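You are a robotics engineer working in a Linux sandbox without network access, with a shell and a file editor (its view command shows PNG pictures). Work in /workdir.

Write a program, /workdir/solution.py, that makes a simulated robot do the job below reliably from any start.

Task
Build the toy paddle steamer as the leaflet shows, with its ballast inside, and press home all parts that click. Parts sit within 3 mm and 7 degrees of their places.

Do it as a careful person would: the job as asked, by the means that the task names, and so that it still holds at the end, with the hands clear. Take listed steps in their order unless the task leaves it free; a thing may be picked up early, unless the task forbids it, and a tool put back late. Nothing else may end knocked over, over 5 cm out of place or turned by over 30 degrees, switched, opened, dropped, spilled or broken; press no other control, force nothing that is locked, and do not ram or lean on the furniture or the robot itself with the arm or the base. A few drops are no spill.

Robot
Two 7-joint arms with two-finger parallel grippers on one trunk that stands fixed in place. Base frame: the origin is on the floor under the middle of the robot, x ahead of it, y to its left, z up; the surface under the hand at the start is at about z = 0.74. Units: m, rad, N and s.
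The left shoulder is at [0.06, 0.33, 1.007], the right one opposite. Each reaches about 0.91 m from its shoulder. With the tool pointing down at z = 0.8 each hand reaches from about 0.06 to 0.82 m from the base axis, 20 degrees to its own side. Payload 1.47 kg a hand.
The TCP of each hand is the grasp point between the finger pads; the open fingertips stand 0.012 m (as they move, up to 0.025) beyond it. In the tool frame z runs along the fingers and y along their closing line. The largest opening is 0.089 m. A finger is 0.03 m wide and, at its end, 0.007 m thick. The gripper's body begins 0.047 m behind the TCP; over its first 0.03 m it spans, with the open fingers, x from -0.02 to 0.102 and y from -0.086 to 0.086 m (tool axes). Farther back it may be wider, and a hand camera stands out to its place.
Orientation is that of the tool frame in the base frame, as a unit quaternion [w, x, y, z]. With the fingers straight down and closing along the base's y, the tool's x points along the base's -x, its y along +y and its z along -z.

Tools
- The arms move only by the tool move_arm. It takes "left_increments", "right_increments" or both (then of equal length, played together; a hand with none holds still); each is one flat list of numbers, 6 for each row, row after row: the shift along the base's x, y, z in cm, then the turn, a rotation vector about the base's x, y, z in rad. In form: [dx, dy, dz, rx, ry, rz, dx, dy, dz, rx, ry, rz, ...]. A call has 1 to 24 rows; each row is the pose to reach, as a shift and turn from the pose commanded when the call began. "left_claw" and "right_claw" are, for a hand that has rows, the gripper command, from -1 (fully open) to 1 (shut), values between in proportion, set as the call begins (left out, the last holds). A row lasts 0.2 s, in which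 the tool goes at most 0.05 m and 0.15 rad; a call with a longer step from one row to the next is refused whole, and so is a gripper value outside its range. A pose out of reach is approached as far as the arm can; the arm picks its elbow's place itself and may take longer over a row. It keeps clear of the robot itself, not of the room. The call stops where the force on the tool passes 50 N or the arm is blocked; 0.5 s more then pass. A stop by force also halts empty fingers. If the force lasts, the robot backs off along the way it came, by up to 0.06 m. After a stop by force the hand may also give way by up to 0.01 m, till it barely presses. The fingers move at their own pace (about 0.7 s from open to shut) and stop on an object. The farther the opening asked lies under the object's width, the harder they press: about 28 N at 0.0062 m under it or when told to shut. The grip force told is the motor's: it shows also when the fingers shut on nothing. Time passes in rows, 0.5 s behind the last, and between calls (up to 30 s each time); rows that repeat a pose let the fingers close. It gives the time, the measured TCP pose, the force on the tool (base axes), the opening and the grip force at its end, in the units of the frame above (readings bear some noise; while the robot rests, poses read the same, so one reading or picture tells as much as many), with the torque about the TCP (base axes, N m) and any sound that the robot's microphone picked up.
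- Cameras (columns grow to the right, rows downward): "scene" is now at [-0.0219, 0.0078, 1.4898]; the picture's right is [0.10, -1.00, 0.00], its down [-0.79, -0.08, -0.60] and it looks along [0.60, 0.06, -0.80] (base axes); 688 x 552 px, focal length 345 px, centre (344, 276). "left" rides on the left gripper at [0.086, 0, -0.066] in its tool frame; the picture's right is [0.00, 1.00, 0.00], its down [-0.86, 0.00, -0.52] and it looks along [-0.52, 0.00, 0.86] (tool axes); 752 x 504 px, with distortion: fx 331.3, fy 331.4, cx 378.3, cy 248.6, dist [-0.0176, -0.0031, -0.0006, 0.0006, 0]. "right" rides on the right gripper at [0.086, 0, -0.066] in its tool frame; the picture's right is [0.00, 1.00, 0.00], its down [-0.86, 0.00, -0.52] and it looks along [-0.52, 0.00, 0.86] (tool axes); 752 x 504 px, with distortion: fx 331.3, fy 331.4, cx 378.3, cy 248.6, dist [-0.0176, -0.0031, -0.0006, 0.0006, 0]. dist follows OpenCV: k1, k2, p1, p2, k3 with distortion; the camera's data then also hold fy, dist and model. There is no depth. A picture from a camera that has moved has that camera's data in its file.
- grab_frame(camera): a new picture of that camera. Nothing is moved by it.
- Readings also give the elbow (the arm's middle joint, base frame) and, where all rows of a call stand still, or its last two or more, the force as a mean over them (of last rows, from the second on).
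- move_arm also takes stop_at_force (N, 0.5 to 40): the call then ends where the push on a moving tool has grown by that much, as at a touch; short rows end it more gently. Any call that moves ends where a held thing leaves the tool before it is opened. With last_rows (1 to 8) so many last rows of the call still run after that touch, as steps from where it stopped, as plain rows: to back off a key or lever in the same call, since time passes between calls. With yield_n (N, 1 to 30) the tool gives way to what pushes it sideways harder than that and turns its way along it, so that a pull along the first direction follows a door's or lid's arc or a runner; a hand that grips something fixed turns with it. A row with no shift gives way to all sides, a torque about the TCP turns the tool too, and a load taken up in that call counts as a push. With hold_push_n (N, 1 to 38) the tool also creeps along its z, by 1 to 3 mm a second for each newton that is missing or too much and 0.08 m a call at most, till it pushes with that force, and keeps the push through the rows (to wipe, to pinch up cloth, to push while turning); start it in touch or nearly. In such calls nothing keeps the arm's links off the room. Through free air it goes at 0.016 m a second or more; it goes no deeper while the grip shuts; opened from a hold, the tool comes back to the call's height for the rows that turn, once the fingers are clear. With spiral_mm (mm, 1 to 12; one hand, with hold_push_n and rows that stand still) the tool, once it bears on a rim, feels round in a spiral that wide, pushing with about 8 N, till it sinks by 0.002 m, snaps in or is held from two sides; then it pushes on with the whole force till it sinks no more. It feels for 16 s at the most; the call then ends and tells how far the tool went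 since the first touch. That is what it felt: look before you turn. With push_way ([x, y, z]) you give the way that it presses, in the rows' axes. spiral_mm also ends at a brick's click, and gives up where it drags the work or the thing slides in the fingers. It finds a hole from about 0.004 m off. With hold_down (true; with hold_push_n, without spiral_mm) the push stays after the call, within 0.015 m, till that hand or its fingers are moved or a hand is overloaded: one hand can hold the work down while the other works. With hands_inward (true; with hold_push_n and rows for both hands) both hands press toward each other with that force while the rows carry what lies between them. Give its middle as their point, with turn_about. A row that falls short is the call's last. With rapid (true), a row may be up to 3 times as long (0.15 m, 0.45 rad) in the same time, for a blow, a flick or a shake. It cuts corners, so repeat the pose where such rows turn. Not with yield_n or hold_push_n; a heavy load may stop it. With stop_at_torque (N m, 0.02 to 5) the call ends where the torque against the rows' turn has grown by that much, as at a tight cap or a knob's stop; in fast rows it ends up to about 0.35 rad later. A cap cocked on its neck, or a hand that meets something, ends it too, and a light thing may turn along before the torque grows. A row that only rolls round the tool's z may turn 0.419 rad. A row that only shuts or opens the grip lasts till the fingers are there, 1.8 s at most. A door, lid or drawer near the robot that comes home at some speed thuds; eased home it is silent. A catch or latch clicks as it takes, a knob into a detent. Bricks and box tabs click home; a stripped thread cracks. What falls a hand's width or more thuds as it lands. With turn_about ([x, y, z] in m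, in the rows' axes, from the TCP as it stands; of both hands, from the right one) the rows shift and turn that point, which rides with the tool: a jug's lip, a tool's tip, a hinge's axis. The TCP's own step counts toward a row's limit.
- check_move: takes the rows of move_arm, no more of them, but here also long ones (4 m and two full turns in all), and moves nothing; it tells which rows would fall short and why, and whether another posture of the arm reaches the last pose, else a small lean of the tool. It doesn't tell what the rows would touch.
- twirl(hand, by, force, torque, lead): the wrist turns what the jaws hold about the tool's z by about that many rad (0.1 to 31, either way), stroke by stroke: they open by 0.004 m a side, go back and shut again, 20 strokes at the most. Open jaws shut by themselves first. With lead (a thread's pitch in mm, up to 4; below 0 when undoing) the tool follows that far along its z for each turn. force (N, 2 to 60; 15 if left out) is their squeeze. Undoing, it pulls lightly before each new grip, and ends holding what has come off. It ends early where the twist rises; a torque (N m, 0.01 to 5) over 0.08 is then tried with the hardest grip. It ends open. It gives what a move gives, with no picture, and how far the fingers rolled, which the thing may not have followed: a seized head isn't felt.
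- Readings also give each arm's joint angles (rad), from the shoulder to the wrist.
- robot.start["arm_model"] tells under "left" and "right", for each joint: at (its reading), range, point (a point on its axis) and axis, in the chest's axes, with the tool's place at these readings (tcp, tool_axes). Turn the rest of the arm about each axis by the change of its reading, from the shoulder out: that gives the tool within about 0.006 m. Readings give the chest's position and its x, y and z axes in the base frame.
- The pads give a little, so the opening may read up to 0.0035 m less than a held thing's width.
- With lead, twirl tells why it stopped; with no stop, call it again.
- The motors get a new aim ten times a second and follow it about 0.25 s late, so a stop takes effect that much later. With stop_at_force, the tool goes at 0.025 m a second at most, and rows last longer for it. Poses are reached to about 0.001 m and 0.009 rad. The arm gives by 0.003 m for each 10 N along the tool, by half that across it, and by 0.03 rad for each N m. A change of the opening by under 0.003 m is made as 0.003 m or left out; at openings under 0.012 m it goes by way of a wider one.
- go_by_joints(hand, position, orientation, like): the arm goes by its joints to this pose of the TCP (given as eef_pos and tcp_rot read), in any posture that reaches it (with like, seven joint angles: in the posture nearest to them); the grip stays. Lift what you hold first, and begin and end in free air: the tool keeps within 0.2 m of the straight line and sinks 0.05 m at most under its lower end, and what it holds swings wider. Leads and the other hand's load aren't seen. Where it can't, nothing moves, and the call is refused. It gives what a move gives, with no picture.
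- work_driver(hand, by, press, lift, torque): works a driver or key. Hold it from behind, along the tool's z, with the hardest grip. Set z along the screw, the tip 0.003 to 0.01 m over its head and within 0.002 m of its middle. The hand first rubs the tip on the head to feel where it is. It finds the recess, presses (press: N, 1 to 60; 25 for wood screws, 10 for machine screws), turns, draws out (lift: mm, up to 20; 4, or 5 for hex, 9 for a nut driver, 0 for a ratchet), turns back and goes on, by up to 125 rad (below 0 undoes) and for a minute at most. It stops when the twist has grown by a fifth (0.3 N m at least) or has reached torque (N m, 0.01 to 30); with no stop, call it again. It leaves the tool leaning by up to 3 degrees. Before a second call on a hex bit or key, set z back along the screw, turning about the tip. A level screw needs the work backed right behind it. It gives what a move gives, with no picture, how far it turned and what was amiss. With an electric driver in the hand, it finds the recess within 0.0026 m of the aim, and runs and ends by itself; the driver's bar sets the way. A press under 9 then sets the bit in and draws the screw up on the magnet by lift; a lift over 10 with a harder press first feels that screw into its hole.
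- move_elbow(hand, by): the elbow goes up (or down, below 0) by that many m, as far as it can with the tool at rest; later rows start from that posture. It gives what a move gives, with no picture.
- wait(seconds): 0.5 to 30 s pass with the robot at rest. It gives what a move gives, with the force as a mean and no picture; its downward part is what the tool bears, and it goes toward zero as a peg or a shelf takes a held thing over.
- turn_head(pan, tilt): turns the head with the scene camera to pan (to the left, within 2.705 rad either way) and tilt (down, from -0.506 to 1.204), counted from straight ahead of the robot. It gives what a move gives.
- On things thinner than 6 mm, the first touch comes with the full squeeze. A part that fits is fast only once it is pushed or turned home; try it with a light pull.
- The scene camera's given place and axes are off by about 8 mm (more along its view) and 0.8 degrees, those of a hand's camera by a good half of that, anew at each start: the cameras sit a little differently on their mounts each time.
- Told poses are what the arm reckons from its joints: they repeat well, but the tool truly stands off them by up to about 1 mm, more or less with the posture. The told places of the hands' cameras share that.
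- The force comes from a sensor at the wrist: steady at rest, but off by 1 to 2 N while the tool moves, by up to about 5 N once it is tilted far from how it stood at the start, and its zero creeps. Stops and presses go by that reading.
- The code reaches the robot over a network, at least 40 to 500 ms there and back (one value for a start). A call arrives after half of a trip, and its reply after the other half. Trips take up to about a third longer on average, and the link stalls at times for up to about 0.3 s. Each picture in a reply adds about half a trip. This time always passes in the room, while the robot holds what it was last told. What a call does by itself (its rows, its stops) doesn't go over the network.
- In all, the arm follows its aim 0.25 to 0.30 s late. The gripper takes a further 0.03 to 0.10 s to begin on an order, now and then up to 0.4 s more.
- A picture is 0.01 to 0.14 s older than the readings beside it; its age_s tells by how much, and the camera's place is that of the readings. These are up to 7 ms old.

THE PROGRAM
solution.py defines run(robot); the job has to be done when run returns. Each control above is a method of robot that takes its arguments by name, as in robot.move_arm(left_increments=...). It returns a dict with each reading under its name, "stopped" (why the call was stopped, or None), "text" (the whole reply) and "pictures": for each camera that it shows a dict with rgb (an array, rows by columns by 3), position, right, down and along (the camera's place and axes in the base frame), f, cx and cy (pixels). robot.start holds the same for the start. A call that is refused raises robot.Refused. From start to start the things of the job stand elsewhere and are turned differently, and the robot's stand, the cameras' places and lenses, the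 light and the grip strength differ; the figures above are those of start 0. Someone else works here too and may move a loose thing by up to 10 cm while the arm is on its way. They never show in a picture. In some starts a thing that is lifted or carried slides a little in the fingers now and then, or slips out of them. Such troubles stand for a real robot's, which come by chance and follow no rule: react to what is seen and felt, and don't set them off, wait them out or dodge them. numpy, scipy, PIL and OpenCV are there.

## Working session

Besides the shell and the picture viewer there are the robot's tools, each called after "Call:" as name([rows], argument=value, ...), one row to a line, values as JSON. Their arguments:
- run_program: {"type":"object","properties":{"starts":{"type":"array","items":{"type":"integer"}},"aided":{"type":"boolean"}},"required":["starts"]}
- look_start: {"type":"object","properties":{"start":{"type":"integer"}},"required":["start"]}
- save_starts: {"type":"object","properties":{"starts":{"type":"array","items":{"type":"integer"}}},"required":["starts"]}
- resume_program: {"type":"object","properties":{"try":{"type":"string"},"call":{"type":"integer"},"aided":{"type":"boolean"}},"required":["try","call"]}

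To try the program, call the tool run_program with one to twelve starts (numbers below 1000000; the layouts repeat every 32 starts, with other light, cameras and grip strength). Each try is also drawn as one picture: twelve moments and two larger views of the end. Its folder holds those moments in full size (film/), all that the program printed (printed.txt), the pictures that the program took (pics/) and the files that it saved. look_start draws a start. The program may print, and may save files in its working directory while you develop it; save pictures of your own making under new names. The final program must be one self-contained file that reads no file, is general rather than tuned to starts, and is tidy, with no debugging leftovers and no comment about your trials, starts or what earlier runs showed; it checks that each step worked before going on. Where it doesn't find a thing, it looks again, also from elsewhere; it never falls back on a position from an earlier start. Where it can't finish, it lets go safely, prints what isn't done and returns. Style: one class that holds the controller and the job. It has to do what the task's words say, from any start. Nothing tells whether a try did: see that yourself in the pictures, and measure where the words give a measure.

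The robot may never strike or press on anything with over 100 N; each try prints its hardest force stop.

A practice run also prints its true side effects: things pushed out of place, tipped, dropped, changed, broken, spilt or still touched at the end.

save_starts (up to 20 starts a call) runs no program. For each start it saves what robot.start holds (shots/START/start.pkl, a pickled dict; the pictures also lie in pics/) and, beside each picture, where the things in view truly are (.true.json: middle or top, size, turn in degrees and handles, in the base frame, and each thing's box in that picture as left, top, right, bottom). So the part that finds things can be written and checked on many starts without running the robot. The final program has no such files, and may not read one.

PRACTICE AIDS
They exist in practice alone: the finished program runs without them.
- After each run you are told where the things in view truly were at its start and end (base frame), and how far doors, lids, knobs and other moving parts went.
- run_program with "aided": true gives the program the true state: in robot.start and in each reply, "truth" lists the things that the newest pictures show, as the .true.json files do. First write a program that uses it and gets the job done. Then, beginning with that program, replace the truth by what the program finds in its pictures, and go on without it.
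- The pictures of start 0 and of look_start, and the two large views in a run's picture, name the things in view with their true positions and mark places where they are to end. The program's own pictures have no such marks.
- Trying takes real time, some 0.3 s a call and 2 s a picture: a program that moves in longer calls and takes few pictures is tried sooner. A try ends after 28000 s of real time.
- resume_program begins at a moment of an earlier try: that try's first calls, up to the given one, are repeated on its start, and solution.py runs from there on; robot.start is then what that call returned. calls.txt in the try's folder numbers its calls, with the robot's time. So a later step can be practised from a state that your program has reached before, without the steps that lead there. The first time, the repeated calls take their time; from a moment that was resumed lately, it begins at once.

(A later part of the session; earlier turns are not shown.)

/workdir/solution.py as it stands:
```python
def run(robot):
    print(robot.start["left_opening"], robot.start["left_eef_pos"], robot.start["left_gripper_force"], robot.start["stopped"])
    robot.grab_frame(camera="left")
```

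```bash
cd /workdir; ls; ls src dev; wc -l src/*; cat dev/mk.sh
```

```text
__pycache__
ba.py
dev
geo.py
lst.py
mont.py
ortho.py
pics
runs
shots
solution.py
src
start0
dev:
an.py
base.py
core.py
diag.py
drop.py
ex1.py
ex2.py
ex3.py
ex5.py
fit1.pkl
fit12.pkl
fit14.pkl
fit15.pkl
fit2.pkl
fit3.pkl
fit5.pkl
fit7.pkl
fit8.pkl
fit9.pkl
fitdims.py
lib.py
log.py
lv.sh
m.py
mk.sh
none.py
pmodels.py
sh.py
st.py
start0_fit.pkl
sub.py
survey_ex.py
t_beside.py
t_cal.py
t_col.py
t_col2.py
t_dbg.py
t_dims.py
t_find.py
t_fit.py
t_fit2.py
t_fk.py
t_held.py
t_ik.py
t_map.py
t_odd.py
t_perch.py
t_plan.py
t_stock.py
x.py
x_press.py
x_rest.py

src:
a_geometry.py
b_parts.py
c_hand.py
d_vision.py
e_finding.py
f_arm.py
g_plans.py
h_job.py
   229 src/a_geometry.py
   246 src/b_parts.py
    32 src/c_hand.py
   170 src/d_vision.py
   325 src/e_finding.py
   156 src/f_arm.py
   163 src/g_plans.py
   787 src/h_job.py
  2108 total
#!/bin/bash
cd /workdir
if [ -z "$1" ]; then cat src/*.py > solution.py; else cat src/*.py dev/log.py dev/$1.py > solution.py; fi
python -m py_compile solution.py
```

```bash
cd /workdir; cat src/h_job*
```

```text
# ---------------------------------------------------------------- the job

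def joint(name, kind, base, place, overlap, press=None):
    """A part's seat: where it is on its base, and how far the two overlap there. For a part that clicks, press
    tells where the fingertips bear on it: their height, how far forward, their opening and their turn."""
    return Record(name=name, kind=kind, base=base, seat=shift(*place), overlap=overlap, press=press)


# The leaflet's steps after the hull, in their order.
STEPS = [
    [joint("ballast", "ballast", "hull", (-16, 0, 3), 7)],
    [joint("paddle wheel", "wheel", "hull", (-140, 0, 29.7), 13)],
    [joint("main deck", "deck", "hull", (0, 0, 28.3), 7, (22, -18, 20, 0))],
    [joint("long cabin", "cabin", "main deck", (-46.2, 0, 10.2), 12, (30, 0, FULL_OPENING, 1.27))],
    [joint("sun deck", "sun deck", "long cabin", (0, 0, 22.2), 8, (12, 0, 26, 0))],
    [joint("aft funnel", "funnel", "sun deck", (-37, 0, 12), 12, (46, 0, 0, 0)),
     joint("fore funnel", "funnel", "sun deck", (-8, 0, 12), 12, (46, 0, 0, 0))],
    [joint("aft band", "band", "aft funnel", (0, 0, 26.1), 20),
     joint("fore band", "band", "fore funnel", (0, 0, 26.1), 20)],
    [joint("wheelhouse", "wheelhouse", "sun deck", (31, 0, 12), 8, (26, 0, 24, 0.45))],
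    [joint("roof", "roof", "wheelhouse", (0, 0, 20), 6, (15, 0, 0, 0))],
    [joint("life ring", "ring", "main deck", (75.8, 0, 10), 16)],
    [joint("port barrel", "barrel", "main deck", (36, 18, 10), 9, (22, 0, 0, 0)),
     joint("starboard barrel", "barrel", "main deck", (36, -18, 10), 9, (22, 0, 0, 0))],
    [joint("mast", "mast", "main deck", (75.8, 0, 10.5), 15.5)],
    [joint("mast lamp", "lamp", "mast", (0, 0, 63.7), 10.3, (18, 0, 0, 0))],
]
JOINTS = sum(STEPS, [])
# Views of the table for the left hand, mirrored for the right: x, y, distance, lean, roll.
SURVEY = [(420, 420, 330, 0.1, 0), (690, 440, 320, 0.55, 0), (720, 120, 320, 0.62, 0),
          (600, 40, 300, 0.25, 1.6), (450, 80, 330, 0.1, 0), (600, 40, 300, 0.3, -1.6)]
SECOND_SURVEY = [(450, 380, 280, 0.1, 1.2), (680, 380, 280, 0.5, -1.0), (760, 150, 260, 0.7, 0.6), (480, 130, 280, 0.1, -1.2)]
CAMERA_SPREAD = (5, 5, 5, 0.007, 0.007, 0.007, 0.006, 1.5, 1.5, 0.001)
EASY_REACH, SHORT_HOP, BOAT_LEEWAY = 700, 120, 60
HANGING_BOAT, LIGHT_PUSH, ENTERING_PUSH, PUSH_IN_GRIP, PUSH_BY_TIPS = 1.2, 6, 9, 25, 47
MOST_CARRIES, MOST_PRESSES, MOST_SETBACKS = 8, 4, 6


def home(hand):
    place = np.array([480, 470 * SIDES[hand], 1030])
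    return tool_pose(place, heading(place - shoulder(hand)))


def nearer_hand(point):
    return min(SIDES, key=lambda hand: norm(point - shoulder(hand)))


def steps_between(start, end, length, turn=0.13):
    step = offset(end, start)
    count = int(max(norm(step[:3]) / length, norm(step[3:]) / turn)) + 1
    return [nudged(start, step * k / count) for k in range(1, count + 1)]


def rows_along(poses):
    """The path through the poses in rows that the arm takes at an even pace."""
    fine = [poses[0]] + [pose for start, end in zip(poses, poses[1:]) for pose in steps_between(start, end, 4, 0.015)]
    steps = np.array([offset(end, start) for start, end in zip(fine, fine[1:])])
    laps = np.cumsum(np.maximum(norm(steps[:, :3], axis=1) / 32, norm(steps[:, 3:], axis=1) / 0.12)).astype(int)
    return [fine[i + 1] for i in np.flatnonzero(np.diff(laps))] + [poses[-1]]


@cache
def finger_shape(opening):
    return shape(finger_pieces(opening))


def seat_poses(kind, seat):
    """All the poses in which a part is right in its seat."""
    rolls = rad([0, 15, -15, 30, -30]) if kind == "wheel" else [0]
    return [pose @ spin(EY, roll) for pose in likenesses(kind, seat) for roll in rolls]


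def best_fit(kind, pose, views, others, guesses):
    """Fits a part from several guesses: an origin, a step from the pose in its axes, a spread and a doubt.
    Gives the fit that agrees best, less its doubt."""
    found = []
    for origin, step, spread, doubt in guesses:
        part = new_thing(kind, origin @ nudged(np.eye(4), np.array(step, float)) @ inv(origin) @ pose)
        reaches = (6, 4, 3, 2, 1.5, 1.5) if doubt else (4, 3, 2, 1.5, 1.5)
        part.score = agreement(fit(views, [freedom([part], origin, spread)], others, reaches))
        found.append((part.score - doubt, part))
    return max(found, key=lambda entry: entry[0])[1]


class Shipwright:
    """Works the robot and builds the boat. A step that goes wrong raises RuntimeError and is begun afresh."""

    def __init__(self, robot):
        self.robot, self.clicked = robot, False
        self.note(robot.start)
        self.aim = dict(self.tool)
        self.errors = {hand: np.zeros(10) for hand in SIDES}
        self.table, self.fixtures, self.loose, self.boat = None, [], [], {}
        self.stocked, self.adrift, self.fast, self.presses = False, False, set(), Counter()
        self.held, self.focus, self.venture, self.shunned = None, None, None, []

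    # ------------------------------------------------------------ moving

    def note(self, reply):
        self.reply = reply
        self.tool = {hand: frame(1000 * np.array(reply[f"{hand}_eef_pos"]),
                                 Rotation.from_quat(np.roll(reply[f"{hand}_tcp_rot"], -1)).as_matrix())
                     for hand in SIDES}
        self.opening = {hand: 1000 * reply[f"{hand}_opening"] for hand in SIDES}
        self.force = {hand: np.array(reply[f"{hand}_force"]) for hand in SIDES}
        self.joints = {hand: np.array(reply[f"{hand}_joint angles"]) for hand in SIDES}
        self.touched = bool(reply.get("stopped")) and "held thing" not in reply["stopped"]
        self.clicked |= any(sound in str(reply.get("heard")) for sound in ("snap", "click"))

    def follow(self, hand, poses, opening=None, pressing=False, **options):
        """Sends the tool through the poses, one a row. Tells whether it got to the last."""
        if opening is not None:
            options[f"{hand}_claw"] = float(np.clip(1 - 2 * opening / FULL_OPENING, -1, 1))
        for first in range(0, len(poses), 21):
            batch = poses[first:first + 21]
            rows = np.array([offset(pose, self.aim[hand]) for pose in batch]) * (0.1, 0.1, 0.1, 1, 1, 1)
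            before = self.force[hand]
            self.note(self.robot.move_arm(**{f"{hand}_increments": rows.ravel().tolist()}, **options))
            miss, stopped, text = offset(self.tool[hand], batch[-1]), self.reply["stopped"], self.reply["text"]
            astray = not pressing and (norm(miss[:3]) > 2 or norm(miss[3:]) > 0.03)
            short = astray and "out of reach" in text
            if astray and not short and not stopped:
                self.touched = (self.force[hand] - before) @ unit(miss[:3]) > 2 + 3 * norm(rows[-1, 3:])
            # The robot gives up its aim at a stop or out of reach, but not where something only holds the tool back.
            if stopped or short or "now the measured" in text or astray and not self.touched and norm(miss) > 6:
                self.aim[hand] = self.tool[hand]
            else:
                self.aim[hand] = nudged(batch[-1], 0.25 * miss * (not pressing and not self.touched))
            self.check_hold()
            if astray or stopped:
                return False
        return True

    def check_hold(self):
        held = self.held
        if held and self.opening[held.hand] < held.grip.width - 4.5:
            self.focus = apply(self.tool[held.hand] @ held.in_tool, held.part.shape.middle)
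            self.held, self.venture = None, None
            self.give_up_on(held.part, f"the {held.part.kind} has slipped out of the fingers")

    def slide(self, hand, target, pace=30.0, **options):
        """Goes straight to the target, pace mm a row, unless it touches something. Tells whether it got there."""
        for _ in range(3):
            arrived = self.follow(hand, steps_between(self.aim[hand], target, pace), **options)
            if arrived or self.touched:
                break
        return arrived

    def grip(self, hand, opening):
        if self.held or abs(self.opening[hand] - opening) > 1:
            self.follow(hand, [self.aim[hand]] * 2, opening)

    def things(self, *without):
        """All that is known on the table. With the hull goes what it carries."""
        afloat = any(other is self.boat.get("hull") for other in without if other)
        return [thing for thing in (*self.fixtures, *self.loose, *(() if afloat else self.boat.values()))
                if not any(thing is other for other in without)]

    def forget(self, part):
        self.loose = [other for other in self.loose if other is not part]

    def bulk(self, hand):
        """Points on the hand and on what it holds, in the tool's frame."""
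        load = [apply(self.held.in_tool, part_points(self.held.part.kind))] if self.held else []
        return np.vstack([finger_points(2 * round(self.opening[hand] / 2)), BODY_POINTS, *load])

    def ground(self):
        return terrain(self.things(self.held and self.held.part))

    def pass_over(self, hand, target):
        """Goes toward the target, over everything that is in the way; a load is kept low. On a long way the boat
        is given a wide berth, as it may have been moved, and the hand comes down by feel. Tells whether it got there."""
        path, ground = route(hand, self.aim[hand], target), np.maximum(self.ground().coarse, TABLE + 16)
        if norm((target - path[0])[:3, 3]) > SHORT_HOP and not (self.held and self.held.part.kind == "hull"):
            ground = np.maximum(ground, cv2.dilate(height_map(self.boat.values()), np.ones((2 * BOAT_LEEWAY + 1,) * 2)))
        points = np.concatenate([placed(path, self.bulk(hand)), links(hand, path)], 1)
        least = path[:, 2, 3].copy()
        if self.held:
            least[1:-1] = 0
        needed = np.maximum(least, maximum_filter(path[:, 2, 3] + 16 - headroom(ground, points), 3))
        heights = np.minimum(np.maximum.accumulate(needed), np.maximum.accumulate(needed[::-1])[::-1])
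        high = [within_reach(hand, shift(z=height - pose[2, 3]) @ pose) for height, pose in zip(heights, path)]
        rows = rows_along([path[0], high[0]]) + rows_along(high)
        if heights[-1] < target[2, 3] + (2 if self.held else 15):
            return self.follow(hand, rows + rows_along([high[-1], target]))
        return self.follow(hand, rows) and self.slide(hand, target, 4.5, stop_at_force=6)

    def travel(self, hand, target):
        """Goes to the target; if the arm gets into a posture that does not reach it, by way of its rest."""
        for attempt in range(4):
            if self.pass_over(hand, target):
                return
            if self.touched:
                break
            if attempt == 1 or self.joints[hand][5] < -0.1:
                self.rest(hand)
        raise RuntimeError(f"the {hand} arm did not get where it was sent")

    def unwind(self, hand):
        """Raises the hand and leads the arm toward its rest joint by joint, which undoes a twisted wrist."""
        target = home(hand)
        self.slide(hand, shift(z=max(0, target[2, 3] - self.tool[hand][2, 3])) @ self.tool[hand])
        path = [reached_by(hand, self.robot.start["arm_model"][hand], joints)
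                for joints in np.linspace(self.joints[hand], posture(hand, target).joints, 30)[1:]]
        path = [shift(z=max(0, self.tool[hand][2, 3] - 30 - pose[2, 3])) @ pose for pose in path]
        self.follow(hand, rows_along([self.aim[hand], *path]))

    def rest(self, hand):
        """Takes the hand out of the way and sets its elbow upright."""
        target = home(hand)
        usual = posture(hand, target).joints
        for attempt in range(6):
            away, twisted = norm(offset(self.tool[hand], target)) > 30, abs(self.joints[hand] - usual)[4:].max() > 1.5
            if not away and not twisted:
                break
            self.pass_over(hand, target) if away and attempt < 2 and self.joints[hand][5] > 0 else self.unwind(hand)
        else:
            raise RuntimeError(f"the {hand} arm does not come back")
        if abs(self.joints[hand] - usual).max() > 0.25:
            turn = np.roll(Rotation.from_matrix(target[:3, :3]).as_quat(), 1)
            with suppress(self.robot.Refused):
                self.note(self.robot.go_by_joints(hand=hand, position=(target[:3, 3] / 1000).tolist(),
                                                  orientation=turn.tolist(), like=usual.tolist()))
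            self.aim[hand] = self.tool[hand]
            self.check_hold()

    def rest_both(self):
        for hand in sorted(SIDES, key=lambda hand: self.tool[hand][2, 3]):
            self.rest(hand)

    # ------------------------------------------------------------ looking

    def look(self, hand):
        picture = self.robot.grab_frame(camera=hand)["pictures"][hand]
        fingers = Record(shape=finger_shape(round(self.opening[hand])), pose=self.tool[hand])
        view = new_view(picture, self.errors[hand], [fingers])
        view.hand, view.tool = hand, self.tool[hand]
        return view

    def survey(self, plan):
        views = []
        for hand, side in SIDES.items():
            self.rest_both()
            self.grip(hand, FULL_OPENING)
            for x, y, distance, lean, roll in plan:
                self.travel(hand, viewing_pose(hand, np.array([x, side * y, TABLE]), distance, lean, side * roll))
                views.append(self.look(hand))
        return views

    def viewpoints(self, hand, point, distance, rolls):
        """Poses from which the hand's camera looks at the point, and what each costs; the first rolls are the best."""
        choices = list(product((0, 30, 60, 100), np.arange(0, 0.9, 0.1), rolls))
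        poses = np.array([viewing_pose(hand, point, distance + more, lean, roll) for more, lean, roll in choices])
        cost = awkwardness(hand, shift(z=-15) @ poses, FULL_OPENING, 0, terrain(self.things(), self.table))
        return poses, cost + [0.03 * more + 0.3 * lean + abs(roll - rolls[0]) for more, lean, roll in choices]

    def look_from(self, hand, poses, costs):
        """A picture from the best of the poses, if any is within reach."""
        if costs.min() == np.inf:
            return []
        self.grip(hand, FULL_OPENING)
        self.travel(hand, poses[costs.argmin()])
        return [self.look(hand)]

    def look_round(self, point, distance, hand=None, sides=(1, 0, -1)):
        """Pictures of the point from several sides."""
        hand = hand or nearer_hand(point)
        self.rest_both()
        return sum((self.look_from(hand, *self.viewpoints(hand, point, distance, (1.3 * side, 0.7 * side)))
                    for side in sides), [])

    def calibrate(self, views, things, reaches):
        """Fits the things and the cameras' errors to the views together."""
        cameras = {hand: freedom([view for view in views if view.hand == hand], None, CAMERA_SPREAD) for hand in SIDES}
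        for hand, camera in cameras.items():
< truncated lines 278-503 >
..., 0, z, 0, swing, 0), (1, 0.5, 1.5, 0.006, 0.1, 0.006), 0.22)
                    for z, swing in product((0, 4), (0, -0.12, 0.12, -0.25, 0.25))]
        seen = best_fit(held.part.kind, held.in_tool, riding, [], guesses)
        if seen.score < 0.6:
            seen = best_fit(held.part.kind, held.in_tool, riding, [], guesses + slides(8, range(6, 36, 3)))
        held.in_tool = seen.pose
        for view in views:
            view.screens.append(new_thing(held.part.kind, view.tool @ held.in_tool))

    def release(self):
        """Opens the fingers a little and lifts them clear."""
        held, self.held = self.held, None
        self.grip(held.hand, held.grip.width + 2 * LEAVING_GAP)
        self.slide(held.hand, shift(z=45) @ self.aim[held.hand], 8)

    def set_down(self, goal, rest):
        held = self.held
        hand, part = held.hand, held.part
        self.focus, self.venture = apply(goal, part.shape.middle), goal @ held.grip.tool
        self.travel(hand, shift(z=20) @ goal @ inv(held.in_tool))
        self.fit_held([self.look(hand)])
        target = goal @ inv(held.in_tool)
        self.slide(hand, shift(z=15 if in_holder(part.kind, goal) else 7) @ target)
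        self.slide(hand, shift(z=-3) @ target, 0.8, stop_at_force=3)
        part.pose, part.perched = released(part.kind, goal, rest), False
        if part.kind == "hull":
            self.moor_at(part.pose)
        self.release()

    def drag(self, part):
        """Draws a part that cannot be gripped into the open, with the shut fingertips on top of it."""
        others = self.things(part)
        way = plan_drag(part, terrain(others, self.table, self.shunned), room_left(self.table, others))
        self.focus = middle_of(part)
        if way:
            hand, self.venture = way.hand, way.pose
            self.rest_both()
            self.grip(hand, 0)
            self.travel(hand, shift(z=20) @ way.pose)
            self.slide(hand, shift(z=4) @ way.pose)
            self.slide(hand, shift(z=-9) @ way.pose, 0.8, stop_at_force=2.5)
            path = [self.aim[hand]] * 4 + steps_between(self.aim[hand], shift(*way.move) @ self.aim[hand], 3)
            self.follow(hand, path, pressing=True, hold_push_n=3, push_way=[0, 0, -1])
            self.aim[hand] = self.tool[hand]
            self.slide(hand, shift(z=40) @ self.aim[hand], 4)
        self.give_up_on(part, f"the {part.kind} cannot be gripped where it lies")

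    def sight(self, step, in_base):
        """Looks at the held part and at its seat from both sides. Gives the tool's pose that seats it."""
        held, base = self.held, self.boat[step.base]
        hand, ground, views = held.hand, self.ground(), []
        target = shift(z=step.overlap + 12) @ base.pose @ in_base @ inv(held.in_tool)
        reach = np.ptp(apply(held.in_tool, held.part.shape.corners)[:, 1]) / 2 + 14
        for side in (1, -1):
            pose = within_reach(hand, shift(*(side * reach * unit(target[:3, 1] * (1, 1, 0)))) @ target)
            lift = max(0, 16 - headroom(ground.coarse, placed(pose, self.bulk(hand)))[0])
            self.travel(hand, within_reach(hand, shift(z=lift) @ pose))
            views.append(self.look(hand))
        self.fit_held(views)
        if (self.fit_boat(views, base.pose[:3, 3]) or 0) < 0.45:
            self.adrift = True
            raise RuntimeError("the boat is not where it was")
        near = new_thing(base.kind, base.pose)
        fit(views, [freedom([near], near.pose, (0.4, 0.4, 0.3, 0.002, 0.002, 0.005))], self.things(held.part, base)
            if base.kind != "hull" else [], (2.5, 1.5, 1.5))
        return near.pose @ in_base @ inv(held.in_tool)

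    def probe(self, mouth):
        """Tries light touches round the pose at which the held part meets its seat, till the part enters.
        Gives the shift at which it did, or none."""
        for aside in np.r_[[np.zeros(3)], 0.8 * circle(6), 1.5 * circle(8)]:
            self.slide(self.held.hand, shift(*aside) @ shift(z=1) @ mouth)
            if self.slide(self.held.hand, shift(*aside) @ shift(z=-5) @ mouth, 0.5, stop_at_force=2.5):
                return shift(*aside)
        return np.eye(4)

    def work_in(self, level):
        """Gets a held part that has caught on the way down to this level of the tool: by a light push that gives
        to the sides, or else by feeling round for the seat."""
        hand = self.held.hand
        for spiral in (False, True):
            if spiral and not self.clicked and self.tool[hand][2, 3] > level:
                self.follow(hand, [self.aim[hand]] * 2, hold_push_n=10, spiral_mm=3, push_way=[0, 0, -1])
                self.aim[hand] = self.tool[hand]
                self.slide(hand, shift(z=-4) @ self.tool[hand], 1, stop_at_force=2)
            if not self.clicked and self.tool[hand][2, 3] > level:
                self.push(hand, ENTERING_PUSH, level)

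    def draw_out(self, height, unloaded):
        """Lifts the held part, but lowers it again if the boat hangs on it. Tells whether it came free."""
        hand, low = self.held.hand, self.tool[self.held.hand]
        self.slide(hand, shift(z=height) @ low, 4)
        free = unloaded - self.force[hand][2] < HANGING_BOAT
        if not free:
            self.slide(hand, low, 2, stop_at_force=8)
        return free

    def insert(self, step, in_base):
        """Lowers the held part into its seat and pushes it on. One that sticks on the way is left for the fingertips."""
        hand, free = self.held.hand, step.kind == "wheel"
        for attempt in range(3):
            target, unloaded = self.sight(step, in_base), self.force[hand][2]
            heights = cv2.erode(height_map(self.things(self.held.part)), disc(2))
            if headroom(heights, placed(target, finger_points(round(self.opening[hand]))))[0] < -2.5:
                raise RuntimeError(f"the {step.name} has shifted in the fingers, which would meet the boat")
            self.travel(hand, shift(z=step.overlap + 4) @ target)
            self.aim[hand] = self.tool[hand]
            self.slide(hand, shift(z=step.overlap + 3) @ target)
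            # The ring is so low that a firm push on its rim would swing it in the fingers.
            gentle = step.kind == "ring" and attempt < 2
            if gentle:
                target = self.probe(shift(z=step.overlap) @ target) @ target
            if not gentle or not self.touched:
                self.slide(hand, shift(z=0.5 if free else -2.5) @ target, 1.2, stop_at_force=4)
            if not free and not gentle:
                self.work_in(target[2, 3] + 2.4)
            if step.press and self.tool[hand][2, 3] - target[2, 3] < step.overlap - 3:
                self.push(hand, PUSH_IN_GRIP, target[2, 3] - 2)
            elif not free and self.tool[hand][2, 3] - target[2, 3] < 3.5:
                self.push(hand, LIGHT_PUSH, target[2, 3] - 2)
            if self.clicked or self.tool[hand][2, 3] - target[2, 3] < 3.5 or not self.draw_out(step.overlap + 4, unloaded):
                return
        raise RuntimeError(f"the {step.name} does not go into its seat")

    def push(self, hand, force, lowest):
        """Pushes straight down, harder step by step, till the part clicks, and eases off again."""
        zero, felt = self.force[hand], np.zeros(3)
        for _ in range(20):
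            if self.clicked or felt[2] > force or self.tool[hand][2, 3] < lowest:
                break
            deeper = shift(*0.3 * felt[:2], -min(3.5, 0.5 + (force - felt[2]) / 2)) @ self.aim[hand]
            if not self.follow(hand, [deeper] * 2, pressing=True) and self.touched:
                break
            felt = self.force[hand] - zero
        self.slide(hand, self.tool[hand], 8)

    def press(self, step):
        """Presses a part home with the fingertips."""
        part, (height, forward, opening, turn) = self.boat[step.name], step.press
        self.presses[step.name] += 1
        tips = shift(forward, 0, height + tip_depth(opening)) @ spin(EX, PI)
        poses = np.array([likeness @ tips @ spin(EZ, angle) for likeness in likenesses(part.kind, part.pose)
                          for angle in (turn, -turn, PI + turn, PI - turn)])
        ground = terrain(self.things(), self.table, self.shunned)
        costs = {hand: awkwardness(hand, shift(z=1.5) @ poses, opening, 0, ground)
                 + norm(poses - self.tool[hand], axis=(1, 2)) / 500 for hand in SIDES}
        hand = min(SIDES, key=lambda hand: costs[hand].min())
        if costs[hand].min() == np.inf:
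            raise RuntimeError(f"there is no way to press the {step.name}")
        self.focus, self.venture, self.clicked = middle_of(part), poses[costs[hand].argmin()], False
        on_part = inv(part.pose) @ self.venture
        self.rest(next(other for other in SIDES if other != hand))
        self.travel(hand, shift(z=35) @ self.venture)
        self.grip(hand, opening)
        if not self.sits(step, [self.look(hand)]):
            self.verify(step)
            self.rest_both()
            self.grip(hand, opening)
        target = part.pose @ on_part
        self.travel(hand, shift(z=step.overlap + 2) @ target)
        self.slide(hand, shift(z=-2) @ target, 1.2, stop_at_force=4)
        self.push(hand, PUSH_BY_TIPS, target[2, 3] - 3)
        self.slide(hand, shift(z=35) @ self.aim[hand], 8)
        if not self.clicked:
            raise RuntimeError(f"the {step.name} does not click")
        self.fast.add(step.name)

    def seat(self, step, goal):
        held, base = self.held, self.boat[step.base]
        hand, part = held.hand, held.part
        self.focus, self.venture, self.clicked = goal[:3, 3], goal @ held.grip.tool, False
        self.insert(step, inv(base.pose) @ goal)
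        self.forget(part)
        part.pose, part.aboard, self.boat[step.name] = base.pose @ step.seat, base.aboard @ step.seat, part
        if step.press and self.clicked:
            self.fast.add(step.name)
        self.release()
        if not step.press and not self.sits(step, [self.look(hand)]):
            self.verify(step)

    # ------------------------------------------------------------ the steps

    def plan(self, choices):
        """The easiest way to bring a loose part nearer to one of these seats."""
        ways = []
        for step, part in product(choices, self.loose):
            if part.kind == step.kind:
                seats, others = seat_poses(step.kind, self.boat[step.base].pose @ step.seat), self.things(part)
                way = plan_carry(part, seats, terrain(others, self.table, self.shunned), room_left(self.table, others))
                if way:
                    way.step = step
                    ways.append(way)
        return min(ways, key=lambda way: way.cost, default=None)

    def fetch_boat(self):
        """Brings the boat nearer if an end of it is hard to reach, while it is low enough to be gripped."""
        hull = self.boat["hull"]
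        if remoteness(hull.pose) > EASY_REACH and "long cabin" not in self.boat:
            others = self.things(hull)
            ground = terrain(others, self.table, self.shunned)
            way = easiest_carry(hull, [berths(hull, room_left(self.table, others))], ground)
            if way and self.pick(way):
                self.set_down(way.goal, UPRIGHT)

    def advance(self, choices):
        """Takes a part to one of these seats, or to a place where it can be gripped better."""
        self.fetch_boat()
        parts = [part for part in self.loose if part.kind == choices[0].kind]
        if not parts:
            raise RuntimeError(f"the {choices[0].name} is not to be seen")
        for part in parts:
            if part.doubtful:
                self.look_at_marks(part)
        way = self.plan(choices)
        if not way:
            self.drag(parts[0])
        if self.pick(way):
            self.seat(way.step, way.goal) if way.rest == SEATED else self.set_down(way.goal, way.rest)

    def unpressed(self):
        return [step for step in JOINTS if step.press and step.name in self.boat and step.name not in self.fast]

    def work(self):
        """Does the leaflet's steps that are left, and at the end looks at the parts that only lie in their seats."""
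        for choices in STEPS:
            for _ in range(MOST_CARRIES):
                for step in self.unpressed():
                    if self.presses[step.name] < MOST_PRESSES:
                        self.press(step)
                left = [step for step in choices if step.name not in self.boat]
                if not left:
                    break
                self.advance(left)
            else:
                raise RuntimeError(f"the {left[0].name} takes too many new grips")
        views = self.look_round(apply(self.boat["hull"].pose, (-25, 0, 60)), 230)
        for step in JOINTS:
            if not step.press and step.kind not in ("ballast", "mast") and not self.sits(step, views):
                self.verify(step)

    def let_go(self):
        """Sets down what is held, to be looked at anew, and takes the hands away."""
        if held := self.held:
            self.slide(held.hand, shift(z=25) @ self.aim[held.hand], 5)
            self.fit_held([self.look(held.hand)])
            self.set_down(*held.haven)
            self.forget(held.part)
        for hand in SIDES:
            if self.tool[hand][2, 3] < TABLE + 180:
                self.grip(hand, min(FULL_OPENING, self.opening[hand] + 6))
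                self.slide(hand, shift(z=50) @ self.aim[hand], 8)
        self.rest_both()

    def recover(self):
        """Looks afresh round the place of a mishap, and finds again whatever has moved."""
        views = self.look_round(np.r_[self.focus[:2], TABLE + 20], 260) if self.focus is not None else []
        self.recognise(views)
        self.search(views)

    def build(self):
        setbacks, most_built = 0, 0
        while setbacks < MOST_SETBACKS:
            try:
                self.let_go()
                self.recover() if self.stocked else self.take_stock()
                self.work()
                break
            except (RuntimeError, self.robot.Refused) as trouble:
                print(f"Setback: {trouble}.")
                self.shunned, self.venture = self.shunned + [self.venture] * (self.venture is not None), None
                built = len(self.boat) + len(self.fast)
                setbacks, most_built = 1 if built > most_built else setbacks + 1, max(built, most_built)
        for _ in range(3):
            try:
                self.let_go()
                break
            except (RuntimeError, self.robot.Refused) as trouble:
                print(f"While letting go: {trouble}.")
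        undone = [f"the {step.name} is not fitted" for step in JOINTS if step.name not in self.boat]
        undone += [f"the {step.name} is not pressed home" for step in self.unpressed()]
        print("Not done: " + "; ".join(undone) + "." if undone else "The paddle steamer is built.")


def run(robot):
    Shipwright(robot).build()
```

```bash
cd /workdir; sed -n 270,508p src/h_job.py
```

```text
        self.rest_both()
        return sum((self.look_from(hand, *self.viewpoints(hand, point, distance, (1.3 * side, 0.7 * side)))
                    for side in sides), [])

    def calibrate(self, views, things, reaches):
        """Fits the things and the cameras' errors to the views together."""
        cameras = {hand: freedom([view for view in views if view.hand == hand], None, CAMERA_SPREAD) for hand in SIDES}
        for hand, camera in cameras.items():
            camera.step = self.errors[hand]
        fit(views, [play(thing) for thing in things], things, reaches, cameras.values())
        self.errors = {hand: camera.step for hand, camera in cameras.items()}

    def missing(self):
        counts = {kind: KINDS[kind].count - sum(thing.kind == kind for thing in self.things()) for kind in KINDS}
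        return {kind: count for kind, count in counts.items() if count > 0}

    def take_stock(self):
        """Finds the table, the leaflet and all parts, and learns how the cameras sit."""
        views, hulls, self.loose = [], [], []
        for plan in (SURVEY, SECOND_SURVEY):
            if not hulls:
                views += self.survey(plan)
                self.table, leaflet = find_table(views)
                reddest = sorted(views, key=lambda view: -tinted(view, "red").sum())[:5]
                hulls = distinct(sum((find("hull", [view], self.table, [leaflet], 1, 0.35) for view in reddest), []))
        if not hulls:
            raise RuntimeError("the hull is not to be seen")
        hull = max(hulls, key=lambda hull: hull.evidence)
        self.fixtures, self.boat["hull"], hull.aboard = [leaflet], hull, np.eye(4)
        self.calibrate(views, [hull], (16, 16, 12, 9, 6, 4, 2.5))
        self.spot(views)
        self.calibrate(views, [hull, *self.loose], (8, 6, 4, 4, 2.5, 1.5))
        for hand in SIDES:
            views += self.look_round(middle_of(hull), 160, hand, (1, -1))
        self.calibrate(views, [hull, *self.loose], (8, 6, 4, 2.5, 2.5, 1.5, 1.5, 1.5))
        self.table, self.fixtures[0] = find_table(views)
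        self.loose = []
        self.spot(views)
        self.stocked = True
        self.search(views)

    def tell_ends(self, part, views):
        """Settles which end of the part is its foot, by its marks."""
        evidence = mark_evidence(part, views, self.things(part))
        part.doubtful = abs(evidence) < 0.15
        if evidence < -0.05 * part.pose[2, 2]:
            part.pose = plainest(part.kind, turned_over(part))

    def look_at_marks(self, part):
        hand, facing = nearer_hand(middle_of(part)), (part.pose @ MARKS[part.kind][0][0])[:3, 2]
        self.rest_both()
        poses, costs = self.viewpoints(hand, middle_of(part), 170, (0, 0.5, -0.5, 1, -1, 1.5, -1.5))
        views = self.look_from(hand, poses, costs - 10 * abs(poses[:, :3, :3] @ CAMERA_WAY @ facing))
        if (self.refit(part, views) or 0) > 0.45:
            self.tell_ends(part, views)
        part.doubtful = False

    def admit(self, part, views):
        """Adds a part that was found to the loose ones."""
        if part.kind in MARKS:
            self.tell_ends(part, views)
        if in_holder(part.kind, part.pose):
            self.fixtures[1:] = [new_thing("holder", shift(*part.pose[:2, 3], TABLE))]
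        self.loose.append(part)

    def spot(self, views):
        """Adds the missing parts that the views show on the table, unless they seem to rest in an unusual way."""
        self.fixtures[1:] = []
        for kind, count in self.missing().items():
            for part in find(kind, views, self.table, self.things(), count):
                if as_laid_out(part):
                    self.admit(part, views)

    def refit(self, part, views):
        """Fits a part that should still be near where it was. Gives how well it does, or None if the views hardly show it."""
        views, others, score, pose = nearest_views(views, middle_of(part), 3), self.things(part), -1, part.pose
        for aside in np.r_[[np.zeros(3)], 9 * circle(6), 3.5 * circle(6)]:
            seen, doubt = new_thing(part.kind, shift(*aside) @ pose, perched=part.perched), 0.1 * aside.any()
            matches = fit(views, [play(seen, 3, 0.5)], others, (9, 6, 4, 2.5, 1.5, 1.5))
            if not doubt and edge_count(matches) < 0.05 * len(part.shape.core):
                return None
            rate(seen, matches, views, others)
            if seen.score - doubt > score:
                score, pose = seen.score - doubt, seen.pose if seen.score > 0.4 else pose
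            if score > 0.75:
                break
        if score > 0.45:
            part.pose = pose if part.perched else settled(part.kind, pose)
        return score

    def fit_boat(self, views, centre):
        """Fits the boat as a whole. Gives how well it agrees with the views, or None if they hardly show it."""
        hull, fits = self.boat["hull"], []
        level = shift(*hull.pose[:2, 3], TABLE) @ spin(EZ, heading(hull.pose[:3, 0]))
        for forward in (0, 6, -6):
            seen = [new_thing(part.kind, level @ shift(forward) @ part.aboard) for part in self.boat.values()]
            whole = freedom([part for part in seen if part.kind != "wheel"], shift(*centre), (5, 5, 0.7, 0.003, 0.003, 0.05))
            matches = fit(views, [whole], seen + self.things(hull, self.held and self.held.part), (12, 8, 5, 3, 2, 1.5))
            if edge_count(matches) < 60:
                break
            fits.append((agreement(matches), seen[0].pose))
            if agreement(matches) > 0.7:
                break
        score, pose = max(fits, key=lambda entry: entry[0], default=(None, None))
        if fits and score > 0.45:
            self.moor_at(pose)
        return score

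    def moor_at(self, pose):
        """Notes that the hull, with all it carries, is at this pose."""
        for part in self.boat.values():
            part.pose = pose @ part.aboard

    def recognise(self, views):
        """Brings what is known of the table into line with the views."""
        hull = self.boat["hull"]
        score = self.fit_boat(views, middle_of(hull))
        if score is None and self.adrift or score is not None and score < 0.68:
            body = shape(sum((moved(part.aboard, part.shape.pieces) for part in self.boat.values() if part.kind != "wheel"), []))
            fits = [(score or 0, hull.pose)]
            for found in find("hull", views, self.table, self.fixtures, 1, 0.3, body):
                self.moor_at(found.pose)
                fits.append((self.fit_boat(views, middle_of(hull)) or 0, hull.pose))
            score, pose = max(fits, key=lambda entry: entry[0])
            self.moor_at(pose)
        self.adrift = self.adrift if score is None else score < 0.33
        for part in self.loose:
            near = [view for view in views if norm(view.pose[:3, 3] - middle_of(part)) < 450]
            if (score := self.refit(part, near)) is not None and score < 0.35:
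                self.forget(part)

    def examine(self, kind, point, least):
        """Looks closely at a point where a missing part may be, and admits it if it scores over the least."""
        views, known = self.look_round(point, 190 + SHAPES[kind].extent / 2), self.things()
        found = [part for part in locate(kind, point[:2], views, known) if part.height < 5 and fits_among(part, known)]
        if len(views) > 1 and not any(part.score > 0.78 for part in found):
            found += [part for part in locate_perched(kind, point, views, known) if fits_among(part, known)]
        for part in distinct(found)[:1]:
            if part.score > (min(least, 0.5) if as_laid_out(part) else least):
                self.admit(part, views)

    def search(self, views):
        """Looks for what is missing: closely where the views hint at it, then over the whole table."""
        for plan, least in ((SURVEY, 0.6), (SECOND_SURVEY, 0.6), (None, 0.45)):
            for kind, count in {} if self.adrift else self.missing().items():
                points = [middle_of(part) for part in find(kind, views, self.table, self.things(), count, 0.35)]
                points += glimpses(kind, views, self.table, self.things(), 3)
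                for i, point in enumerate(points):
                    if kind in self.missing() and all(norm(point - tried) > 15 for tried in points[:i]):
                        self.examine(kind, point, least)
            if plan and (self.adrift or self.missing()):
                views = self.survey(plan)
                self.recognise(views)
        if self.adrift:
            raise RuntimeError("the boat is not to be seen")

    def sits(self, step, views):
        """Whether the views show the part in its seat; one that clicks need only have entered it."""
        part = self.boat[step.name]
        self.fit_boat(views, part.pose[:3, 3])
        origin, free = frame(middle_of(part), part.pose[:3, :3]), part.kind == "wheel"
        guesses = [(origin, (0, 0, 0, 0, phase, 0), (0.5, 0.5, 0.7, 0.015, 0.1 if free else 0.015, 0.015), 0)
                   for phase in (rad(np.arange(-30, 30, 10)) if free else (0,))]
        guesses += [(origin, (x, y, z, 0, 0, 0), (2, 2, 2, 0.08, 0.3 if free else 0.08, 0.05), 0.12)
                    for x, y, z in product((-1.5, 1.5), (-1.5, 1.5), (3, 7))]
        seen = best_fit(part.kind, part.pose, views, self.things(part), guesses)
        miss, axis = middle_of(seen) - middle_of(part), 1 if free else 2
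        proud = np.clip(miss[2], 0, step.overlap - 4) if step.press else 0
        return (seen.score > 0.4 and norm(miss - proud * EZ) < 2.5
                and seen.pose[:3, axis] @ part.pose[:3, axis] > np.cos(rad(6 + proud))
                and mark_evidence(seen, views, self.things(part)) > -0.2)

    def verify(self, step):
        """Looks closely whether a part is in its seat. If it is not, it counts as missing."""
        self.focus = middle_of(self.boat[step.name])
        if not self.sits(step, self.look_round(self.focus, 170)):
            del self.boat[step.name], self.presses[step.name]
            raise RuntimeError(f"the {step.name} is not in its seat")

    # ------------------------------------------------------------ handling

    def pick(self, way):
        """Takes the part up. Tells whether it did: one that turns out to lie the other way round needs a new plan."""
        hand, grip, part = way.hand, way.grip, way.part
        self.focus, self.venture = middle_of(part), part.pose @ way.likeness @ grip.tool
        rise = (part.pose @ way.likeness)[:3, :3] @ grip.rise
        self.rest_both()
        self.grip(hand, grip.width + 2 * grip.gap)
        self.travel(hand, shift(*50 * rise) @ self.venture)
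        view = self.look(hand)
        score = self.fit_boat([view], middle_of(part)) if part.kind == "hull" else self.refit(part, [view])
        if (score or 0) < 0.45:
            self.give_up_on(part, f"the {part.kind} is not where it was")
        if mark_evidence(part, [view], self.things(part)) < -0.15:
            self.tell_ends(part, [view])
            return False
        grasp = part.pose @ way.likeness @ grip.tool
        top = min((apply(part.pose, part.shape.corners) @ rise).max(), grasp[:3, 3] @ rise + 15)
        tips = (apply(grasp, finger_points(2 * round(self.opening[hand] / 2))) @ rise).min()
        self.slide(hand, shift(*max(0, top + 8 - tips) * rise) @ grasp)
        if not self.slide(hand, grasp, 3, stop_at_force=6) and norm(offset(self.tool[hand], grasp)) > 2:
            self.give_up_on(part, f"the fingers met something over the {part.kind}")
        self.grip(hand, 0)
        if not -4 < self.opening[hand] - grip.width < 2:
            self.give_up_on(part, f"the fingers missed the {part.kind}")
        ideal = inv(grip.tool)
        in_tool = nudged(ideal, offset(inv(self.tool[hand]) @ part.pose @ way.likeness, ideal) * (1, 0, 1, 0, 1, 0))
        haven = (way.goal, way.rest) if part.perched else (part.pose @ way.likeness, rest_of(part))
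        self.held = Record(hand=hand, part=part, grip=grip, in_tool=in_tool, down=-grasp[2, :3], haven=haven)
        self.slide(hand, shift(z=20) @ self.aim[hand], 5)
        return True

    def give_up_on(self, part, reason):
        """Ends the step, and has the part looked for anew."""
        self.forget(part)
        self.adrift = part.kind == "hull"
        raise RuntimeError(reason)

    def fit_held(self, views):
        """Finds how the part lies in the fingers, where it may have slid downward or, less likely, aside or round."""
        held = self.held
        riding = [Record(**vars(view)) for view in views]
        for view in riding:
            view.pose, view.screens = inv(view.tool) @ view.pose, [Record(shape=view.screens[0].shape, pose=np.eye(4))]
        pads = shift(z=tip_depth(held.grip.width) - 6)
        first, last = (np.arctan2(down[0], down[2]) for down in (held.down, -self.tool[held.hand][2, :3]))

        def slides(ways, lengths):
            return [(pads @ spin(EY, down), (0, 0, z, 0, 0, 0), (0.6 + z / 10, 0.5, 2, 0.006, 0.012, 0.006), 0.08)
                    for down, z in product(np.unique(np.linspace(first, last, ways).round(1)), lengths)]

        guesses = [(pads, np.zeros(6), (0.7, 0.5, 0.5, 0.006, 0.012, 0.006), 0)] + slides(3, (2, 4, 6, 9, 12))
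        guesses += [(pads, (x, 0, 0, 0, 0, 0), (1.5, 0.5, 0.7, 0.006, 0.012, 0.006), 0.18) for x in (-8, -4, 4, 8)]
        guesses += [(pads, (0, 0, z, 0, swing, 0), (1, 0.5, 1.5, 0.006, 0.1, 0.006), 0.22)
                    for z, swing in product((0, 4), (0, -0.12, 0.12, -0.25, 0.25))]
        seen = best_fit(held.part.kind, held.in_tool, riding, [], guesses)
        if seen.score < 0.6:
            seen = best_fit(held.part.kind, held.in_tool, riding, [], guesses + slides(8, range(6, 36, 3)))
        held.in_tool = seen.pose
```

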